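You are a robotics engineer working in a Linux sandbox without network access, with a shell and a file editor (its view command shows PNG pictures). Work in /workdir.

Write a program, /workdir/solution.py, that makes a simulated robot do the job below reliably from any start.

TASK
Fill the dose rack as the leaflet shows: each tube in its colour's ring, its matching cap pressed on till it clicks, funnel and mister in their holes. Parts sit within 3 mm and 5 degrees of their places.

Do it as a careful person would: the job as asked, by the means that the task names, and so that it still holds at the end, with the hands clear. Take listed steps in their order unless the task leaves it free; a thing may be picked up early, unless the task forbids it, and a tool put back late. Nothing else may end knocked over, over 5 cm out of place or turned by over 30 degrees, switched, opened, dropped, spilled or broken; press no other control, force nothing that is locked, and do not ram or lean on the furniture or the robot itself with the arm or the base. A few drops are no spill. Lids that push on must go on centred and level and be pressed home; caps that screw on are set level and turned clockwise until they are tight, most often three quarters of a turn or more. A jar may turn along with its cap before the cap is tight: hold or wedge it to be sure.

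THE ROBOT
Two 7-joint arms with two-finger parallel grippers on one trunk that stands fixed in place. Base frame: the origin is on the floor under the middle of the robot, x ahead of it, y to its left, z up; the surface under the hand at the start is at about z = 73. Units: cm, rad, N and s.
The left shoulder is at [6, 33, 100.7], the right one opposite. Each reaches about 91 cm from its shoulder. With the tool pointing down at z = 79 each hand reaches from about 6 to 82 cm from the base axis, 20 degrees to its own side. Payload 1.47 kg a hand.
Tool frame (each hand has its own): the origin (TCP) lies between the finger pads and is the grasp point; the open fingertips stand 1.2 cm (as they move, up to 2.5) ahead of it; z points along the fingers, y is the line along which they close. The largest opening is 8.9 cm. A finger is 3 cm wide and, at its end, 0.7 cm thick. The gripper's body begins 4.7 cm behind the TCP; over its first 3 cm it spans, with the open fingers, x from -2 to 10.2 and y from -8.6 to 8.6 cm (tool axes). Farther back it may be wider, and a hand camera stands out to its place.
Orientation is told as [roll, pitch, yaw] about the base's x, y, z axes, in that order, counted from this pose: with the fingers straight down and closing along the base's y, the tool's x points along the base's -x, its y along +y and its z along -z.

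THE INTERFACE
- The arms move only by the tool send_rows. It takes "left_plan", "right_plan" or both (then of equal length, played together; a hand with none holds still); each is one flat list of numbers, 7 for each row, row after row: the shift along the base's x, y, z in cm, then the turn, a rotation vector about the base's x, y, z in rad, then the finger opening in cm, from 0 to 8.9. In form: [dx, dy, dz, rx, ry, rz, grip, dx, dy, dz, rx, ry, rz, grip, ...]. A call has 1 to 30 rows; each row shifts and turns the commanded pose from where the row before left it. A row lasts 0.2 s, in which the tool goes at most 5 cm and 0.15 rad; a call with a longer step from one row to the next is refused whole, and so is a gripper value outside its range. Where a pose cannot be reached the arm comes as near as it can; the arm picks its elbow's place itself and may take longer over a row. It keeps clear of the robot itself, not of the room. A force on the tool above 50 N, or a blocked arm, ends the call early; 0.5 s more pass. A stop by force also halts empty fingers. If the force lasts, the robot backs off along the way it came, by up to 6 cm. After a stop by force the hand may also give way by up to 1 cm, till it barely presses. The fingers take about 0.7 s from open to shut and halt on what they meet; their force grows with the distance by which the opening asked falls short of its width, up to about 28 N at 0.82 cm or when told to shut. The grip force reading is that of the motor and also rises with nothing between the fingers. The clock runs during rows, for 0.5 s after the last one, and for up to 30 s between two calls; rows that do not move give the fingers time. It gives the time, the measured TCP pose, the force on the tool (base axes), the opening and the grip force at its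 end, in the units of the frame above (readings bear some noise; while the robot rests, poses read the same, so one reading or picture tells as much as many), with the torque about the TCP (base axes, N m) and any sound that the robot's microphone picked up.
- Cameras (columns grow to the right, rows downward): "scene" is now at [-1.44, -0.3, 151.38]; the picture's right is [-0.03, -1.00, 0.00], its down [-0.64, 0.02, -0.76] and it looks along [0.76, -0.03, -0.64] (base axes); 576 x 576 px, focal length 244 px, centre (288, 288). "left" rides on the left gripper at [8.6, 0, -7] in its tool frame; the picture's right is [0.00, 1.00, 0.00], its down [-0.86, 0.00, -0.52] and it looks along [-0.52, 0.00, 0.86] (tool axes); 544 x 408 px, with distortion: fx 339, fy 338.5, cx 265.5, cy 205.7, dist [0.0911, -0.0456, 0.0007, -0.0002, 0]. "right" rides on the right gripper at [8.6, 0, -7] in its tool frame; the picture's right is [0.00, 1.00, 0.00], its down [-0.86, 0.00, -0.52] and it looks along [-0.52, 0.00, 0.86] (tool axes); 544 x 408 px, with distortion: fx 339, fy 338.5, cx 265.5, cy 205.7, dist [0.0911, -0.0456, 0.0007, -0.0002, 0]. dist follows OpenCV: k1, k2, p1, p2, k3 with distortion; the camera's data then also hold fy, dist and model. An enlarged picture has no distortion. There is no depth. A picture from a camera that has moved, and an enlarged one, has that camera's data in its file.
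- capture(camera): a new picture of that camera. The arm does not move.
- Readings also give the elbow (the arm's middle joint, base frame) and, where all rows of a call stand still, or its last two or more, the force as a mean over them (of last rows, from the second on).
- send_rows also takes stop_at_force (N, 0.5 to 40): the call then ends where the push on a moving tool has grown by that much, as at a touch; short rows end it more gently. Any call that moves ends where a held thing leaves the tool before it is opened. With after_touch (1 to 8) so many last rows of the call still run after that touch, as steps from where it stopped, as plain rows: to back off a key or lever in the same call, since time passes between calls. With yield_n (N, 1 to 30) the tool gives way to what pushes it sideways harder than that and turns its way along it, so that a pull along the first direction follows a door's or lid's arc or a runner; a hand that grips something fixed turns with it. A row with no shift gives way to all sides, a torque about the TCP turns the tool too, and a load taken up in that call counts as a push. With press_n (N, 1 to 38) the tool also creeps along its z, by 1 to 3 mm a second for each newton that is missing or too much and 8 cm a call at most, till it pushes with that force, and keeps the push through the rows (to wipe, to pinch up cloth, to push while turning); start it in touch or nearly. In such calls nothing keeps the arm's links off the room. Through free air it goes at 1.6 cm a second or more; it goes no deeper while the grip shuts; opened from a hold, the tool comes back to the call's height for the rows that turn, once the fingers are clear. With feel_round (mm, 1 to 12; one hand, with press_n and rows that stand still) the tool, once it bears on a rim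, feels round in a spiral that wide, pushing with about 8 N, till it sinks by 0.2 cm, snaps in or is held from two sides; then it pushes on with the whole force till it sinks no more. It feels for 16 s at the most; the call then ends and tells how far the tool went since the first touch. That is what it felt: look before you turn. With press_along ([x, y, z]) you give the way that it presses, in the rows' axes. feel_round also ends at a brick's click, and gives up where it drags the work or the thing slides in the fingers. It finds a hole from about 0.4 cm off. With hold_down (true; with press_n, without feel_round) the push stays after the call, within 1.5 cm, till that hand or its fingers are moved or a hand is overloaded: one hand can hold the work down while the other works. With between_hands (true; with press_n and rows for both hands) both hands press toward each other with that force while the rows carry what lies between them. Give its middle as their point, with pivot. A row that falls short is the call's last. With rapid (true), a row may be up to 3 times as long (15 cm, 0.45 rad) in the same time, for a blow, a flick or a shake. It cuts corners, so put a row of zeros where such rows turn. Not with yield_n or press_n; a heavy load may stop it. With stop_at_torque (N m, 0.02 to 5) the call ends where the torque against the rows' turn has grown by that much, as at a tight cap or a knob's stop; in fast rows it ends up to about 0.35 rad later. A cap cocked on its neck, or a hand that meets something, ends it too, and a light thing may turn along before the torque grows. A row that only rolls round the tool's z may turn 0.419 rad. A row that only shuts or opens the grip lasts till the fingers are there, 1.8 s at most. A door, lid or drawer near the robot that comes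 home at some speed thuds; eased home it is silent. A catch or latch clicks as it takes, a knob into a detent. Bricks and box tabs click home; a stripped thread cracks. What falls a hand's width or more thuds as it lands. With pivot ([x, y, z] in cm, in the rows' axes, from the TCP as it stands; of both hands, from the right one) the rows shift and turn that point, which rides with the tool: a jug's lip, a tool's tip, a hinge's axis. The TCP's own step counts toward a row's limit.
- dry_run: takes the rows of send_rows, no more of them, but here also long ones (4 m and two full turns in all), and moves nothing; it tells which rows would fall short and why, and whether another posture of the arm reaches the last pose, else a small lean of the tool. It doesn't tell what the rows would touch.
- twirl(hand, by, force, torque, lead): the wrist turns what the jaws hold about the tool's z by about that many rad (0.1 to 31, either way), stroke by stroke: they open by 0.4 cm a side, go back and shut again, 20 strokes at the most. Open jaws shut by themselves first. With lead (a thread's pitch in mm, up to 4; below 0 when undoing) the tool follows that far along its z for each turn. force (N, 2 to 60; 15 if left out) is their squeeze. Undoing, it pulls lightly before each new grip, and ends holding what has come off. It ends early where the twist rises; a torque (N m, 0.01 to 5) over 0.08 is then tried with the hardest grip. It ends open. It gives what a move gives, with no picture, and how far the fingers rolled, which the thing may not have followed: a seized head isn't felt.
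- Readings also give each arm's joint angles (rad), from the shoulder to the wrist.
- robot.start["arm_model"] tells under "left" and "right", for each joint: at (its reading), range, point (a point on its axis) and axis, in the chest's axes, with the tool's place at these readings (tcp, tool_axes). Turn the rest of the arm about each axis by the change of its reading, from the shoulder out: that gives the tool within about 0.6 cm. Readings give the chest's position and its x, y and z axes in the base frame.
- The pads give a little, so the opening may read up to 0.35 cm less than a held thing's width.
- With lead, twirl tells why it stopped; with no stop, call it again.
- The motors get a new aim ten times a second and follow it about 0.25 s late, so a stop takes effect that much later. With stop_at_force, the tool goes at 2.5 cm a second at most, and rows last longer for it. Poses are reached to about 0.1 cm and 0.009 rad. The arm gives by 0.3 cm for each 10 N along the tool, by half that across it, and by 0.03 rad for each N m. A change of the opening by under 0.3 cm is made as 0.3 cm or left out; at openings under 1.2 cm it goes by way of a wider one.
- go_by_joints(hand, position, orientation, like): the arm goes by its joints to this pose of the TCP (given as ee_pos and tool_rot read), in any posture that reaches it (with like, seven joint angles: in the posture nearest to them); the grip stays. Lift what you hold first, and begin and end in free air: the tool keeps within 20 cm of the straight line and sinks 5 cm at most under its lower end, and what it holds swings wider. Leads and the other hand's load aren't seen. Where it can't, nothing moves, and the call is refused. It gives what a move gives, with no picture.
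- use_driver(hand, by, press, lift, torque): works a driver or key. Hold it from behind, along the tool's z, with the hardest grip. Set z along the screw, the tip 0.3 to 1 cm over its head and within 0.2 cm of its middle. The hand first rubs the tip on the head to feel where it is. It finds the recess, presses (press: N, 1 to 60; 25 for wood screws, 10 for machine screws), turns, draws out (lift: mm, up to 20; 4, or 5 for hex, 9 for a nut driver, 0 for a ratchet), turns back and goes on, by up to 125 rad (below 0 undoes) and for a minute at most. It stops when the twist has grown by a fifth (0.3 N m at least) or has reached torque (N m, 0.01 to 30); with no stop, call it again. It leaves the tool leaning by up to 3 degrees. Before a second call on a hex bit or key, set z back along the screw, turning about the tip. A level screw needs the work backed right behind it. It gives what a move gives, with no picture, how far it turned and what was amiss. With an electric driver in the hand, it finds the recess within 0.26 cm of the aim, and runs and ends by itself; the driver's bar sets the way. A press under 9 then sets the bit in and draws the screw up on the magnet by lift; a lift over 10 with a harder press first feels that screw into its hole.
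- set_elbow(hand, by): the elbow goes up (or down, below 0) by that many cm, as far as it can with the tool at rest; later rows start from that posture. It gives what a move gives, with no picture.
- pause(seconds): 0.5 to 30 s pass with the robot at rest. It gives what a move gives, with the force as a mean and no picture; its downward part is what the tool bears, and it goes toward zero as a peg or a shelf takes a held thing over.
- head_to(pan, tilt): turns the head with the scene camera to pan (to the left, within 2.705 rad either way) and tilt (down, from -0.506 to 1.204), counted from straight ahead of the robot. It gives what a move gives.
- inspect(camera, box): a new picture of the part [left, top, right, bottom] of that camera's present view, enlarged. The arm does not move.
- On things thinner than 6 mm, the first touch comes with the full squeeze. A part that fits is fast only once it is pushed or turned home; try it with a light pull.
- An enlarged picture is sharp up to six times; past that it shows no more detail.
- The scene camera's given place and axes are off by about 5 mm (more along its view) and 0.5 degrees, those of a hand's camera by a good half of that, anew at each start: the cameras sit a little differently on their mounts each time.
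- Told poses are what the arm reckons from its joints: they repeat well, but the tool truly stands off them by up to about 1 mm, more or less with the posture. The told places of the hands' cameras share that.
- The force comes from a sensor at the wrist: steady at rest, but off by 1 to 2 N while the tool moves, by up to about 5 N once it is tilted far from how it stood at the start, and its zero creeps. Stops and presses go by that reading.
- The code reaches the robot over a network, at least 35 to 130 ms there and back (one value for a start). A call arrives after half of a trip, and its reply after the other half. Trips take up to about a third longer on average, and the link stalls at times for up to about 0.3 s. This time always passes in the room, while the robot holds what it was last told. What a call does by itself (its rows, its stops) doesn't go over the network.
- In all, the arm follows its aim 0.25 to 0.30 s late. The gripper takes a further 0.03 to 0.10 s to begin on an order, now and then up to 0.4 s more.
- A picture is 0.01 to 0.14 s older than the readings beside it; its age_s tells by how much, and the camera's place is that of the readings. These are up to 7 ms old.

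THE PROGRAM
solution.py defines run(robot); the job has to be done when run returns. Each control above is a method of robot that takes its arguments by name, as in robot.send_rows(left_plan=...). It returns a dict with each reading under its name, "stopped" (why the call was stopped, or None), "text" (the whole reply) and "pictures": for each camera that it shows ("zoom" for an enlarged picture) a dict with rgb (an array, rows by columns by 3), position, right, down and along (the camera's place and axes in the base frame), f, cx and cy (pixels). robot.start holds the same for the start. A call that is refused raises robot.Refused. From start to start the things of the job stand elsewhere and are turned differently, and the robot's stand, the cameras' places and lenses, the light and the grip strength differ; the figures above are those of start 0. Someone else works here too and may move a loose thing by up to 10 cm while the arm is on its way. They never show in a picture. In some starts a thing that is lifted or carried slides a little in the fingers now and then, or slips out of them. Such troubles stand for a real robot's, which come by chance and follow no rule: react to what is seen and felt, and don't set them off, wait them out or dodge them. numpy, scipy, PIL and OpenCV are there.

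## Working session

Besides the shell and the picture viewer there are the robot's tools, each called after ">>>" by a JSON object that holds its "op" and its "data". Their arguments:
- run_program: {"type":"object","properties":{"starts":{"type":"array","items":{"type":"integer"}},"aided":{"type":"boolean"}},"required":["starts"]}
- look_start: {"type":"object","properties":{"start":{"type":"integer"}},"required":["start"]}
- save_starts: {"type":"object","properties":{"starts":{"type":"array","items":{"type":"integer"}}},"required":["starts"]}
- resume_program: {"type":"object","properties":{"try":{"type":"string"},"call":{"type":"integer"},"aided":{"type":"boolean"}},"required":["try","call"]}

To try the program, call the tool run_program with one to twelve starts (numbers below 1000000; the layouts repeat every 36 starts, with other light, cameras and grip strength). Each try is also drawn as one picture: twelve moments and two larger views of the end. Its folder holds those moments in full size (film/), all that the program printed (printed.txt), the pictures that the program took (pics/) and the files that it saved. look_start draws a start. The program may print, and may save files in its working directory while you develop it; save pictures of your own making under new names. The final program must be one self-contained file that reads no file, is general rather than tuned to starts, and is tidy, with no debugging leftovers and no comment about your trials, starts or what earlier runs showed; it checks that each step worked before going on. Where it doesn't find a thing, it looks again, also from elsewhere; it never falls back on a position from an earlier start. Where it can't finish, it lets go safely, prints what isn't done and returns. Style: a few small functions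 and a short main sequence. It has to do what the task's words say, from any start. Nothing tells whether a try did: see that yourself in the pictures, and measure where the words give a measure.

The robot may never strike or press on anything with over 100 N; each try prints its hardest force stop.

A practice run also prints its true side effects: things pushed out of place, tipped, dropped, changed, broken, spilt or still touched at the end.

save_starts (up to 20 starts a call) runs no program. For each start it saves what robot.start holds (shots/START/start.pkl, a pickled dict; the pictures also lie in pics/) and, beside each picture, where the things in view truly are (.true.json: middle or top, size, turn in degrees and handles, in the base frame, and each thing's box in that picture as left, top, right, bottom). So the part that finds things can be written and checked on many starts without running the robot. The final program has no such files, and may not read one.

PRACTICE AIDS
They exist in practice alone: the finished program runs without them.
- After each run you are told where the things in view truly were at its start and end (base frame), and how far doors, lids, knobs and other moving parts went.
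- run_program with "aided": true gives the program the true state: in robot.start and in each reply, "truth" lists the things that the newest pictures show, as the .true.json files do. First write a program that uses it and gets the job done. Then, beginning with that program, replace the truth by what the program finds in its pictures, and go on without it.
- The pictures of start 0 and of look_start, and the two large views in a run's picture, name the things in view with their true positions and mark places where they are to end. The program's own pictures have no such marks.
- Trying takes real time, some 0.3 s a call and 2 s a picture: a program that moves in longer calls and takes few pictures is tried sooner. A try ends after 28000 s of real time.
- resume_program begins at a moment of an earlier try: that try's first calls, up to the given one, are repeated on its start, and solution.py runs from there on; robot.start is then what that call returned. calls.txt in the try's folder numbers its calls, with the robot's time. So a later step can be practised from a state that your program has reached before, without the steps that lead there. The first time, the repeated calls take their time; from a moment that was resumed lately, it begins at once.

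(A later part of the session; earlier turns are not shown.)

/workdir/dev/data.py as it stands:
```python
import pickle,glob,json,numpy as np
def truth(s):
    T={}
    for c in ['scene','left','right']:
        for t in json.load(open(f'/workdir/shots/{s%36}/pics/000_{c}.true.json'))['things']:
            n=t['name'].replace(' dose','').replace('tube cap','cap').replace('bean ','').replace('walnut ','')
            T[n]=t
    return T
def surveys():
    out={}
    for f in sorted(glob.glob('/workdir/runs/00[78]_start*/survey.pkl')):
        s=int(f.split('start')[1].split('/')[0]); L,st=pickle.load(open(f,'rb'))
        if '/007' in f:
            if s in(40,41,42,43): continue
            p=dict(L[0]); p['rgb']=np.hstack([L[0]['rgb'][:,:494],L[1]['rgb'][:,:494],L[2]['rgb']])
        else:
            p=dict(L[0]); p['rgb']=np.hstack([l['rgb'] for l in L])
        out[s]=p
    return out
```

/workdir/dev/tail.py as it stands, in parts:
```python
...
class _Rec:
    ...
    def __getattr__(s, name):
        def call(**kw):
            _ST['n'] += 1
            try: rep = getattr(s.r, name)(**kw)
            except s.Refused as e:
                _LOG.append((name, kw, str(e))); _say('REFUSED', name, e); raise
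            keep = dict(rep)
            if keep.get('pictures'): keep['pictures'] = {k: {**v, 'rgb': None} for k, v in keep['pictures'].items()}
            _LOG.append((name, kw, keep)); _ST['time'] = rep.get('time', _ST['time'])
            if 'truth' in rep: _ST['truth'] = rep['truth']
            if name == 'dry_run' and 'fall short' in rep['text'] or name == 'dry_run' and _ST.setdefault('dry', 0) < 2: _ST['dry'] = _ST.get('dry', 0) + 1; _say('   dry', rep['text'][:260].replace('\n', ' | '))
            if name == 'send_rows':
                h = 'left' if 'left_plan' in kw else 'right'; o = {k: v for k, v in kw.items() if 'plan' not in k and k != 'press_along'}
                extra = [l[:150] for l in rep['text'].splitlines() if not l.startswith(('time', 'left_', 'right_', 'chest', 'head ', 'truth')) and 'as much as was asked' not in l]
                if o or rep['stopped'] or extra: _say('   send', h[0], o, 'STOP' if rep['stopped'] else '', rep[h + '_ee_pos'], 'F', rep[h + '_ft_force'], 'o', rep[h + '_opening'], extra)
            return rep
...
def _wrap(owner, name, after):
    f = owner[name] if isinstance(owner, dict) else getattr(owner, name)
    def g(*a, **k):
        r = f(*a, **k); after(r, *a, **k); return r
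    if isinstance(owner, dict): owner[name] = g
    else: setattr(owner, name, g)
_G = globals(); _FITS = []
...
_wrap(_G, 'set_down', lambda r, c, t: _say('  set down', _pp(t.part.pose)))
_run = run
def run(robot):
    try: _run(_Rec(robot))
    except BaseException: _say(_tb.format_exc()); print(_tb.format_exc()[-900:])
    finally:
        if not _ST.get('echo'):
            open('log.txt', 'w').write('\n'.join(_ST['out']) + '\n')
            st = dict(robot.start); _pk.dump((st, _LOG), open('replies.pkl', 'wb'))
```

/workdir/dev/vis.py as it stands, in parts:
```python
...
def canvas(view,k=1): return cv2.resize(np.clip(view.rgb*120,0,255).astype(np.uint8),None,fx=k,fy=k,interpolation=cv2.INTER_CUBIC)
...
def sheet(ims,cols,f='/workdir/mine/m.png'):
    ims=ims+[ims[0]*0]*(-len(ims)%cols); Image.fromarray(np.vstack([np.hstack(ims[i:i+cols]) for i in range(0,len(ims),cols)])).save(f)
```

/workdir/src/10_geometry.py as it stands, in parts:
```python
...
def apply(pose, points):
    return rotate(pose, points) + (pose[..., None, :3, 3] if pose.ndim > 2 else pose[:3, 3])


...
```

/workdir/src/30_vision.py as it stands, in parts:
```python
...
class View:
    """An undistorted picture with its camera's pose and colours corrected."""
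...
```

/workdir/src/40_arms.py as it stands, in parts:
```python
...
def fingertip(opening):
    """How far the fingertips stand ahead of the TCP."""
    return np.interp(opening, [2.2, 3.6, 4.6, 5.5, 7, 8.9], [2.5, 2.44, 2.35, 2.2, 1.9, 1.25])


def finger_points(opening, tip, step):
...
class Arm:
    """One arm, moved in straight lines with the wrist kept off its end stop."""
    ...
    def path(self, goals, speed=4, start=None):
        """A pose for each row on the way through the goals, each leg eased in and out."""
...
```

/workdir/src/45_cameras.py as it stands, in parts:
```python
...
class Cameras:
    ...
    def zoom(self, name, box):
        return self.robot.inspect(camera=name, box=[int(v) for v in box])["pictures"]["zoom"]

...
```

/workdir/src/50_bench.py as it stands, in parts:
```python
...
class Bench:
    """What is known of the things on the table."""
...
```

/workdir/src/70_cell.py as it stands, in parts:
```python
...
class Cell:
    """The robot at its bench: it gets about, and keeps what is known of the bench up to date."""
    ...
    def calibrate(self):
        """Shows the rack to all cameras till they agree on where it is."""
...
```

```bash
cd /workdir; ls runs/009_start0; ls runs/009_start0/pics | wc -l; wc runs/009_start0/log.txt; head -130 runs/009_start0/log.txt | cut -c1-260
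```

```text
calls.txt
film
film.png
log.txt
pics
printed.txt
replies.pkl
solution.py
1282
  1645  33516 191188 runs/009_start0/log.txt
[1 t4 r2]    send l {}  [31.97, 54.12, 101.92] F [0.4, 0.7, 0.0] o 8.88 ["left joints allow a turn about the tool's z of: [2.793, -5.934]"]
[2 t9 r4]    send r {}  [31.9, -53.94, 102.0] F [-0.2, 0.1, 0.4] o 8.88 ["right joints allow a turn about the tool's z of: [4.538, -2.967]"]
[6 t10 r6]   rack s [61.59 -7.22 77.96] tilt0.3 az-135 0.92
[6 t10 r7] mat True [66.49 -6.92 74.  ] tilt0.0 az5 leaflet [92.53 -0.25 85.95] tilt61.3 az180 rack [61.6  -7.22 77.95] tilt0.3 az-138
[7 t10 r7]    dry every row is in reach
[8 t16 r9]    send l {}  [61.92, -7.56, 93.84] F [0.2, 1.1, -1.0] o 8.88 ["left joints allow a turn about the tool's z of: [3.142, -3.665]"]
[10 t16 r10]    dry every row is in reach
[11 t20 r12]    send l {}  [59.88, -2.4, 93.22] F [0.2, 0.8, -0.6] o 8.88 ["left joints allow a turn about the tool's z of: [5.236, -1.571]"]
[14 t27 r16]    send l {}  [58.2, -7.41, 93.45] F [0.0, 0.7, -0.6] o 8.88 ["left joints allow a turn about the tool's z of: [1.396, -5.061]"]
[16 t32 r18]    send l {}  [31.97, 53.93, 101.97] F [-0.2, 0.1, -0.6] o 8.88 ["left joints allow a turn about the tool's z of: [2.967, -5.934]"]
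[18 t36 r20]    send r {}  [61.91, -7.6, 93.82] F [-0.5, -0.3, 0.2] o 8.88 ["right joints allow a turn about the tool's z of: [2.269, -4.712]"]
[21 t42 r24]    send r {}  [59.22, -6.15, 93.79] F [0.2, 0.2, 0.0] o 8.88 ["right joints allow a turn about the tool's z of: [5.061, -1.92]"]
[24 t45 r26]    send r {}  [65.05, -6.83, 93.66] F [0.2, 0.4, 0.1] o 8.88 ["right joints allow a turn about the tool's z of: [3.84, -2.967]"]
[26 t50 r28]    send r {}  [32.01, -53.92, 102.06] F [0.2, 0.0, 0.2] o 8.88 ["right joints allow a turn about the tool's z of: [4.887, -3.84]"]
[26 t50 r28]   rack l [61.8  -7.53 77.34] tilt0.2 az111 0.77
[26 t50 r28]   rack l [61.4  -7.32 77.27] tilt0.5 az-96 0.92
[26 t50 r28]   rack l [61.55 -7.85 77.34] tilt0.3 az143 0.84
[26 t50 r28]   rack r [61.76 -7.38 77.69] tilt0.3 az123 0.75
[26 t50 r28]   rack r [61.15 -7.56 77.64] tilt0.5 az-103 0.91
[26 t50 r28]   rack r [61.37 -7.2  77.69] tilt0.5 az-73 0.86
[26 t50 r29]   rack s [61.58 -7.22 77.96] tilt0.3 az-133 0.92
[26 t50 r29] calibrated [61.49 -7.52 77.67] tilt0.1 az-153 misfit 0.22 {'scene': (array([ 0.06, -0.03,  0.  ]), array([-3.08,  2.27,  1.26])), 'left': (array([ 0.16,  0.19, -0.26]), array([-4.99,  2.04,  2.71])), 'right': (array([0.25, 0.02, 0.05]), array([-3.
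[26 t50 r29] mat True [65.66 -7.32 74.01] tilt0.0 az-180 leaflet [92.9  -0.61 86.1 ] tilt60.3 az180 rack [61.49 -7.52 77.67] tilt0.1 az-153
[29 t50 r30]   rack s [61.37 -7.5  77.79] tilt0.2 az-100 0.92
[31 t55 r32]    send l {}  [69.22, 18.73, 104.28] F [0.1, 1.1, -0.8] o 8.88 ["left joints allow a turn about the tool's z of: [2.269, -4.189]"]
[33 t58 r35]    send l {}  [31.96, 53.95, 101.96] F [0.0, 0.3, -0.3] o 8.88 ["left joints allow a turn about the tool's z of: [3.491, -5.236]"]
[35 t62 r36]    send r {}  [69.17, -29.3, 104.3] F [-0.2, -0.3, -0.2] o 8.88 ["right joints allow a turn about the tool's z of: [1.92, -4.538]"]
[37 t66 r39]    send r {}  [31.89, -54.09, 102.0] F [0.2, 0.1, 0.2] o 8.88 ["right joints allow a turn about the tool's z of: [3.142, -5.585]"]
[37 t66 r39]   find white tube 3 [80.46  1.09 73.88] tilt1.8 az168 0.4
[37 t66 r40]   find white cap 3 [ 53.98 -42.88  74.18] tilt0.6 az-73 0.67
[37 t66 r41]   find orange tube 3 [ 63.24 -29.53  74.31] tilt1.5 az161 0.43
[37 t66 r42]   find orange cap 3 [53.44 30.36 74.27] tilt1.1 az62 0.77
[37 t66 r42]   find purple tube 3 [ 80.82 -30.61  74.2 ] tilt0.2 az138 0.41
[37 t66 r43]   find purple cap 3 [61.29 25.2  74.31] tilt0.7 az-1 0.71
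[37 t66 r43]   find green tube 3 [70.62 37.87 73.42] tilt1.1 az-123 0.59
[37 t66 r44]   find green cap 3 [ 47.31 -39.11  73.11] tilt2.8 az-175 0.73
[37 t66 r45]   find pink tube 3 [73.41 -9.59 74.24] tilt2.0 az170 0.58
[37 t66 r46]   find pink cap 3 [ 61.48 -36.63  74.17] tilt4.1 az40 0.75
[37 t66 r46]   find blue tube 3 [ 71.54 -29.92  74.05] tilt1.8 az151 0.34
[37 t66 r47]   find blue cap 3 [48.8  22.25 72.99] tilt6.7 az-177 0.87
[37 t66 r47]   find yellow tube 3 [80.33  4.7  74.1 ] tilt1.9 az-178 0.77
[37 t66 r48]   find yellow cap 3 [ 53.75 -28.79  74.56] tilt1.8 az-101 0.75
[37 t66 r49]   find red tube 3 [ 75.47 -21.49  74.31] tilt1.4 az132 0.65
[37 t66 r50]   find red cap 3 [50.44  6.93 74.26] tilt0.2 az-44 0.84
[37 t66 r50]   find mister 3 [77.34 22.4  74.35] tilt1.5 az-150 0.63
[37 t66 r54]   find funnel 3 [ 62.96 -44.74  74.14] tilt1.8 az-99 0.67
[37 t66 r55]   find white tube 3 [83.    7.59 74.97] tilt92.3 az-75 0.44
[37 t66 r55]   find orange tube 3 [ 63.24 -29.53  74.31] tilt1.5 az161 0.43
[37 t66 r55]   find purple tube 3 [ 80.82 -30.61  74.2 ] tilt0.2 az138 0.41
[37 t66 r56]   find green tube 3 [70.62 37.87 73.42] tilt1.1 az-123 0.59
[37 t66 r56]   find pink tube 3 [73.41 -9.59 74.24] tilt2.0 az170 0.58
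[37 t66 r56]   find blue tube 3 [ 71.54 -29.92  74.05] tilt1.8 az151 0.34
[39 t87 r65]    send l {}  [69.22, 18.67, 104.28] F [0.5, 1.1, -1.0] o 8.88 ["left joints allow a turn about the tool's z of: [2.269, -4.189]"]
[42 t93 r68]    send l {}  [65.1, 30.67, 103.82] F [-0.3, 0.3, 0.1] o 8.88 ["left joints allow a turn about the tool's z of: [5.061, -1.571]"]
[45 t100 r71]    send l {}  [59.53, 15.4, 102.1] F [0.0, 0.4, -0.1] o 8.88 ["left joints allow a turn about the tool's z of: [1.222, -5.061]"]
[46 t101 r72]    send l {}  [59.26, 14.58, 101.96] F [0.1, 0.7, -0.1] o 8.88 ["left joints allow a turn about the tool's z of: [1.047, -5.236]"]
[48 t105 r74]    send l {}  [31.97, 54.04, 101.96] F [0.3, 0.4, -0.2] o 8.88 ["left joints allow a turn about the tool's z of: [2.967, -5.934]"]
[50 t108 r76]    send r {}  [69.19, -29.38, 104.32] F [-0.2, -0.6, -0.4] o 8.88 ["right joints allow a turn about the tool's z of: [1.92, -4.538]"]
[53 t114 r79]    send r {}  [65.27, -17.32, 103.89] F [0.3, 0.3, 0.2] o 8.88 ["right joints allow a turn about the tool's z of: [4.712, -1.745]"]
[56 t121 r82]    send r {}  [59.54, -38.8, 99.53] F [-0.1, 0.3, -0.1] o 8.88 ["right joints allow a turn about the tool's z of: [0.873, -5.236]"]
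[57 t122 r83]    send r {}  [59.54, -38.81, 99.5] F [0.3, 0.0, 0.1] o 8.88 ["right joints allow a turn about the tool's z of: [0.873, -5.236]"]
[59 t125 r84]    send r {}  [31.94, -54.04, 102.01] F [0.1, -0.3, 0.2] o 8.88 ["right joints allow a turn about the tool's z of: [2.793, -5.934]"]
[59 t125 r86]   find white tube 7 [67.97 17.5  74.41] tilt1.0 az168 0.39
[59 t125 r87]   find orange tube 7 [ 63.19 -29.42  74.24] tilt0.6 az171 0.51
[59 t125 r88]   find purple tube 7 [ 80.86 -30.53  74.26] tilt1.0 az155 0.47
[59 t125 r89]   find blue tube 7 [ 71.26 -29.7   74.29] tilt1.3 az175 0.41
[59 t125 r91]   find white tube 7 [67.97 17.5  74.41] tilt1.0 az168 0.39
[59 t125 r92]   find orange tube 7 [ 63.19 -29.42  74.24] tilt0.6 az171 0.51
[59 t125 r93]   find purple tube 7 [ 80.86 -30.53  74.26] tilt1.0 az155 0.47
[59 t125 r95]   find blue tube 7 [ 71.26 -29.69  74.28] tilt1.1 az175 0.4
[60 t125 r99] TRIP orange tube right c0.0 beta-0 grip[0.   0.   5.99] from [ 63.19 -29.42  74.24] tilt0.6 az171 stop None
[61 t140 r101]    send r {}  [63.18, -29.43, 85.81] F [0.1, -0.3, 0.4] o 4.87 ["right joints allow a turn about the tool's z of: [3.491, -3.84]"]
[62 t140 r102]   confirm False [ 63.11 -29.43  74.31] tilt1.0 az-7 0.15
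[62 t140 r102]   fetch False 4.87 [-0.    0.    5.99] tilt180.0 az180
[63 t143 r103]    send r {}  [32.01, -54.0, 101.94] F [0.0, 0.0, -0.3] o 4.87 ["right joints allow a turn about the tool's z of: [4.189, -4.538]"]
[66 t143 r104]   rack s [61.36 -7.51 77.79] tilt0.1 az-97 0.92
[68 t148 r106]    send l {}  [69.19, 18.63, 104.29] F [0.3, 1.0, -0.7] o 8.88 ["left joints allow a turn about the tool's z of: [2.269, -4.189]"]
[70 t152 r108]    send l {}  [31.98, 53.99, 101.98] F [-0.1, 0.5, 0.0] o 8.88 ["left joints allow a turn about the tool's z of: [3.491, -5.236]"]
[72 t155 r110]    send r {}  [69.26, -29.32, 104.27] F [-0.3, -0.2, 0.1] o 8.88 ["right joints allow a turn about the tool's z of: [1.745, -4.538]"]
[74 t159 r112]    send r {}  [31.96, -54.09, 102.01] F [-0.1, 0.2, 0.3] o 8.88 ["right joints allow a turn about the tool's z of: [3.142, -5.585]"]
[74 t159 r112]   find orange tube 3 [ 63.25 -29.49  74.29] tilt1.4 az169 0.57
[74 t159 r113]   find orange tube 3 [ 63.25 -29.49  74.29] tilt1.4 az169 0.57
[75 t159 r113] TRIP orange tube right c0.1 beta10 grip[0.51 0.   5.95] from [ 63.25 -29.49  74.29] tilt1.4 az169 stop None
[76 t166 r116]    send r {}  [63.07, -30.64, 86.17] F [0.0, 0.0, 0.3] o 4.87 ["right joints allow a turn about the tool's z of: [5.236, -1.92]"]
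[77 t166 r117]   confirm True [ 63.2  -29.43  74.38] tilt0.5 az116 0.76
[78 t168 r117]    send r {}  [63.22, -29.88, 86.04] F [-0.3, -0.1, -0.1] o 4.87 ["right joints allow a turn about the tool's z of: [5.236, -1.92]"]
[79 t171 r119]    send r {'stop_at_force': 5}  [63.26, -29.85, 80.32] F [0.0, 0.0, 0.3] o 4.87 ["right joints allow a turn about the tool's z of: [5.411, -1.92]"]
[80 t172 r120]    send r {}  [63.26, -29.85, 80.35] F [-0.1, -0.1, 0.1] o 3.57 ["right joints allow a turn about the tool's z of: [5.411, -1.92]"]
[80 t172 r120]   fetch True 3.57 [-0.54 -0.02  5.96] tilt170.3 az1
[81 t179 r126]    send r {}  [64.41, -7.35, 93.0] F [-0.1, -0.2, -0.4] o 3.57 ["right joints allow a turn about the tool's z of: [1.571, -5.061]"]
[82 t180 r127]    send r {}  [64.37, -6.87, 92.97] F [-0.3, -0.4, -0.2] o 3.57 ["right joints allow a turn about the tool's z of: [1.571, -5.061]"]
[83 t180 r127]   grip True [-0.73  0.02  6.1 ] tilt170.1 az2 0.63 | [-1.18 -0.    7.49] tilt175.8 az2 0.70 |
[83 t180 r128]   rack r [61.47 -7.51 77.7 ] tilt0.1 az73 0.72
[83 t180 r128]   seat [64.47 -7.3  75.5 ] tilt0.1 az73 held [64.43 -6.97 85.39] tilt5.6 az109
[85 t186 r133]    send r {}  [64.58, -6.58, 94.5] F [-0.2, -0.3, -0.2] o 3.57 ["right joints allow a turn about the tool's z of: [4.363, -2.269]"]
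[86 t186 r133]   grip True [-1.12 -0.06  7.49] tilt175.7 az2 0.75 | [-0.9  -0.04  6.71] tilt172.3 az1 0.84 |
[86 t186 r133]   rack r [61.5  -7.47 77.63] tilt0.4 az-67 0.88
[86 t186 r133]   seat [64.49 -7.24 75.42] tilt0.4 az-67 held [64.5  -6.96 87.74] tilt3.4 az81
[87 t188 r135]    send r {}  [64.52, -7.33, 86.43] F [-0.1, -0.1, -0.1] o 3.57 ["right joints allow a turn about the tool's z of: [4.538, -2.443]"]
[88 t189 r136]    send r {'stop_at_force': 4}  [64.56, -7.35, 85.0] F [0.1, 0.2, -0.3] o 3.57 ["right joints allow a turn about the tool's z of: [4.538, -2.443]"]
[89 t189 r137]   grip True [-0.88 -0.06  6.64] tilt172.2 az1 0.85 | [-0.65 -0.04  5.93] tilt169.4 az1 0.87 |
[89 t189 r137]   rack r [61.46 -7.54 77.68] tilt0.4 az-78 0.66
[89 t189 r137]   seat [64.46 -7.31 75.48] tilt0.4 az-78 held [64.54 -7.25 78.3 ] tilt0.6 az-107
[90 t190 r138]    send r {}  [64.52, -7.34, 84.78] F [0.3, 0.1, -0.7] o 3.57 ["right joints allow a turn about the tool's z of: [4.538, -2.443]"]
[91 t191 r139]    send r {}  [64.47, -7.44, 84.75] F [-0.1, 0.3, -0.6] o 3.57 ["right joints allow a turn about the tool's z of: [4.538, -2.443]"]
[92 t192 r140]    send r {}  [64.49, -7.46, 84.76] F [-0.1, 0.1, -0.5] o 3.57 ["right joints allow a turn about the tool's z of: [4.538, -2.443]"]
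[93 t194 r142]    send r {'stop_at_force': 4} STOP [64.56, -7.54, 83.59] F [0.2, -1.5, -0.3] o 3.57 ["right joints allow a turn about the tool's z of: [4.538, -2.443]"]
[94 t213 r165]    send r {'press_n': 8, 'feel_round': 4}  [64.39, -7.61, 81.64] F [-5.8, -7.2, 10.9] o 3.57 ["right joints allow a turn about the tool's z of: [4.712, -2.443]", 'the right tool went since the first touch: [-0.16, -0.09, -0.06]']
[94 t213 r165]   INSERT False gap -0.48 [64.37 -7.38 74.95] tilt1.7 az-95
[96 t220 r173]    send r {}  [64.31, -7.03, 92.97] F [-0.2, 0.2, -0.4] o 3.57 ["right joints allow a turn about the tool's z of: [1.571, -5.061]"]
[97 t220 r174]   grip True [-0.93  0.03  6.68] tilt172.1 az1 0.65 | [-1.38 -0.    8.22] tilt178.9 az4 0.70 |
[97 t220 r174]   rack r [61.46 -7.52 77.69] tilt0.1 az-15 0.73
[97 t220 r174]   seat [64.46 -7.3  75.48] tilt0.1 az-15 held [64.23 -7.06 86.22] tilt0.4 az32
[98 t221 r175]    send r {}  [64.54, -7.39, 86.48] F [-0.3, -0.4, 0.1] o 3.57 ["right joints allow a turn about the tool's z of: [1.571, -5.061]"]
[99 t223 r177]    send r {'stop_at_force': 4}  [64.53, -7.3, 84.99] F [-0.2, -0.3, -0.4] o 3.57 ["right joints allow a turn about the tool's z of: [1.571, -5.236]"]
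[100 t223 r177]   grip True [-0.94  0.02  6.66] tilt172.0 az1 0.74 | [-0.94  0.04  6.6 ] tilt171.6 az1 0.73 |
[100 t223 r177]   rack r [61.45 -7.52 77.72] tilt0.1 az88 0.51
[100 t223 r177]   seat [64.45 -7.31 75.52] tilt0.1 az88 held [64.48 -7.3  78.26] tilt0.1 az-32
[101 t224 r178]    send r {}  [64.53, -7.3, 84.96] F [-0.3, -0.3, -0.4] o 3.57 ["right joints allow a turn about the tool's z of: [1.571, -5.236]"]
[102 t225 r179]    send r {}  [64.42, -7.2, 84.77] F [0.2, 0.0, -0.4] o 3.57 ["right joints allow a turn about the tool's z of: [1.571, -5.236]"]
[103 t226 r180]    send r {}  [64.56, -7.26, 84.88] F [-0.4, -0.3, -0.2] o 3.57 ["right joints allow a turn about the tool's z of: [1.571, -5.236]"]
[104 t228 r183]    send r {'stop_at_force': 4} STOP [64.45, -7.15, 82.88] F [-0.1, 2.0, -1.4] o 3.57 ["right joints allow a turn about the tool's z of: [1.571, -5.236]"]
[105 t247 r208]    send r {'press_n': 8, 'feel_round': 4}  [64.4, -6.82, 81.66] F [-0.1, -0.6, 6.9] o 3.57 ["right joints allow a turn about the tool's z of: [1.571, -5.236]", 'the right tool went since the first touch: [-0.04, 0.3, -0.04]']
[105 t247 r208]   INSERT False gap -0.55 [64.38 -6.86 74.93] tilt0.3 az120
[107 t254 r216]    send r {}  [64.3, -7.26, 93.13] F [-0.1, 0.0, -0.1] o 3.57 ["right joints allow a turn about the tool's z of: [4.712, -1.92]"]
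[108 t254 r217]    send r {}  [64.3, -7.26, 93.15] F [0.2, 0.0, -0.5] o 3.57 ["right joints allow a turn about the tool's z of: [4.712, -1.92]"]
[109 t254 r217]   grip True [-0.83 -0.06  6.57] tilt172.0 az1 0.83 | [-0.62 -0.03  5.94] tilt169.5 az0 0.86 |
[109 t254 r217]   rack r [61.48 -7.46 77.69] tilt0.5 az-76 0.87
[109 t254 r217]   seat [64.48 -7.23 75.48] tilt0.5 az-76 held [64.29 -7.24 86.53] tilt0.7 az120
[110 t256 r219]    send r {}  [64.58, -7.41, 86.23] F [0.1, 0.1, -0.3] o 3.57 ["right joints allow a turn about the tool's z of: [4.712, -2.094]"]
```

```bash
cd /workdir && sed -i "s/and 'as much as was asked' not in l\]/and 'as much as was asked' not in l and 'joints allow' not in l]/" dev/tail.py && python - <<'EOF'
p='/workdir/dev/tail.py'; s=open(p).read()
s=s.replace("_run = run\n","""_SNAP = {}
_wrap(Cell, '__init__', lambda r, s, robot: _ST.update(cell=s))
def _snap(v, s, name, *a):
    b = _ST['cell'].bench
    _SNAP[_ST['n']] = dict(camera=name, mount=s.mounts[name].copy(), grey=s.greys[name], rack=b.rack, mat=b.mat, leaflet=b.leaflet, parts={p.name: (p.pose, p.placed) for p in b.parts.values()}, trip=_ST.get('trip') and (_ST['trip'].part.name, _ST['trip'].grip, _ST['trip'].take, _ST['trip'].leave))
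_wrap(Cameras, 'look', _snap)
for _n in ('fetch', 'sight_seat', 'set_down'):
    _G[_n] = (lambda f: lambda c, t: (_ST.update(trip=t), f(c, t))[1])(_G[_n])
_run = run
""")
s=s.replace("_pk.dump((st, _LOG), open","_pk.dump((st, _LOG, _SNAP), open")
open(p,'w').write(s)
EOF
ls runs/009_start0/pics | sed -n 7,20p; sed -n 1,12p runs/009_start0/calls.txt
cat > dev/rep.py <<'EOF'
exec(open('/workdir/dev/vis.py').read())
import pickle,re,os
np.set_printoptions(precision=2,suppress=True,linewidth=200)
def pp(P):
    z=P[:3,2]; return f"{P[:3,3]} tilt{np.degrees(np.arccos(np.clip(z[2],-1,1))):.1f} az{np.degrees(np.arctan2(z[1],z[0])):.0f}"
class Run:
    def __init__(s,name):
        s.dir=glob.glob(f'/workdir/runs/{name}*')[0] if not os.path.isdir('/workdir/runs/'+name) else '/workdir/runs/'+name
        d=pickle.load(open(s.dir+'/replies.pkl','rb')); s.start,s.log=d[:2]; s.snap=d[2] if len(d)>2 else None
        s.files={int(os.path.basename(f).split('_')[0]):f for f in glob.glob(s.dir+'/pics/*zoom.png')}
        s.num={}; k=0
        zs=sorted(s.files); 
        for i,(name,kw,rep) in enumerate(s.log):
            if name=='inspect' and k<len(zs): s.num[i+1]=zs[k]; k+=1
    def pic(s,n):
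        name,kw,rep=s.log[n-1]; p=dict(rep['pictures']['zoom']); p['rgb']=np.array(Image.open(s.files[s.num[n]]).convert('RGB')); return p
    def readings(s,n):
        r=dict(s.start)
        for name,kw,rep in s.log[:n]:
            if isinstance(rep,dict) and name not in('dry_run',): r.update({k:v for k,v in rep.items() if k!='pictures'})
        return r
    def arm(s,n,side=None): return Arm(None,s.readings(n),side or s.log[n-1][1]['camera'])
    def view(s,n,mount=None,grey=None):
        cam=s.log[n-1][1]['camera']; p=s.pic(n)
        if cam=='scene':
            t=[s.pic(n-2),s.pic(n-1),p]; p={**t[0],'rgb':np.hstack([x['rgb'] for x in t])}
        sn=s.snap[n] if s.snap else s.cams[cam]
        v=View(cam,p,sn['mount'] if mount is None else mount,sn['grey'] if grey is None else grey)
        if cam!='scene':
            a=s.arm(n); v.tool=a.pose; v.fingers=[apply(a.pose,finger_points(a.opening,fingertip(a.opening),.25))]
        return v
    def bench(s,n):
        sn=s.snap[n]; b=Bench(); b.rack,b.mat,b.leaflet=sn['rack'],sn['mat'],sn['leaflet']
        for k,(pose,placed) in sn['parts'].items(): b.parts[k].pose,b.parts[k].placed=pose,placed
        return b
class Stop(BaseException): pass
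class Replay:
    class Refused(Exception): pass
    def __init__(s,run,upto): s.R,s.n,s.upto,s.start=run,0,upto,run.start
    def __getattr__(s,name):
        def call(**kw):
            s.n+=1
            if s.n>s.upto: raise Stop()
            nm,k,rep=s.R.log[s.n-1]; assert nm==name,(s.n,nm,name)
            if isinstance(rep,str): raise s.Refused(rep)
            return {**rep,'pictures':{'zoom':s.R.pic(s.n)}} if name=='inspect' else rep
        return call
EOF
cat > /tmp/a.py <<'EOF'
exec(open('/workdir/dev/rep.py').read())
R=Run('009')
c=Cell(Replay(R,26)); print(c.calibrate())
R.cams={k:dict(mount=c.cameras.mounts[k],grey=c.cameras.greys[k]) for k in c.cameras.mounts}
print(R.cams); pickle.dump((R.cams,c.bench.rack,c.bench.mat,c.bench.leaflet),open('/workdir/mine/cams009.pkl','wb'))
ims=[]
for n in (62,77,83,86,89,100):
    v=R.view(n); ims.append(canvas(v))
sheet(ims,3)
EOF
python /tmp/a.py
```

```text
005_zoom.json
005_zoom.png
006_zoom.json
006_zoom.png
007_zoom.json
007_zoom.png
011_zoom.json
011_zoom.png
014_zoom.json
014_zoom.png
018_zoom.json
018_zoom.png
023_zoom.json
023_zoom.png
1 4.4 s send_rows
2 8.9 s send_rows
3 10.1 s head_to
4 10.2 s inspect
5 10.3 s inspect
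6 10.4 s inspect
7 11.2 s dry_run
8 15.8 s send_rows
9 15.9 s inspect
10 16.1 s dry_run
11 20.5 s send_rows
12 20.6 s inspect
True
{'scene': {'mount': array([[ 1.  , -0.  ,  0.  ,  0.06],
       [ 0.  ,  1.  ,  0.  , -0.03],
       [-0.  , -0.  ,  1.  ,  0.  ],
       [ 0.  ,  0.  ,  0.  ,  1.  ]]), 'grey': array([129.16, 128.13, 123.48], dtype=float32)}, 'left': {'mount': array([[ 1.  , -0.  ,  0.  ,  0.16],
       [ 0.  ,  1.  ,  0.  ,  0.19],
       [-0.  , -0.  ,  1.  , -0.26],
       [ 0.  ,  0.  ,  0.  ,  1.  ]]), 'grey': array([117.68, 118.29, 116.57], dtype=float32)}, 'right': {'mount': array([[ 1.  , -0.  ,  0.  ,  0.25],
       [ 0.  ,  1.  ,  0.  ,  0.02],
       [-0.  , -0.  ,  1.  ,  0.05],
       [ 0.  ,  0.  ,  0.  ,  1.  ]]), 'grey': array([113.82, 120.42, 121.08], dtype=float32)}}
```

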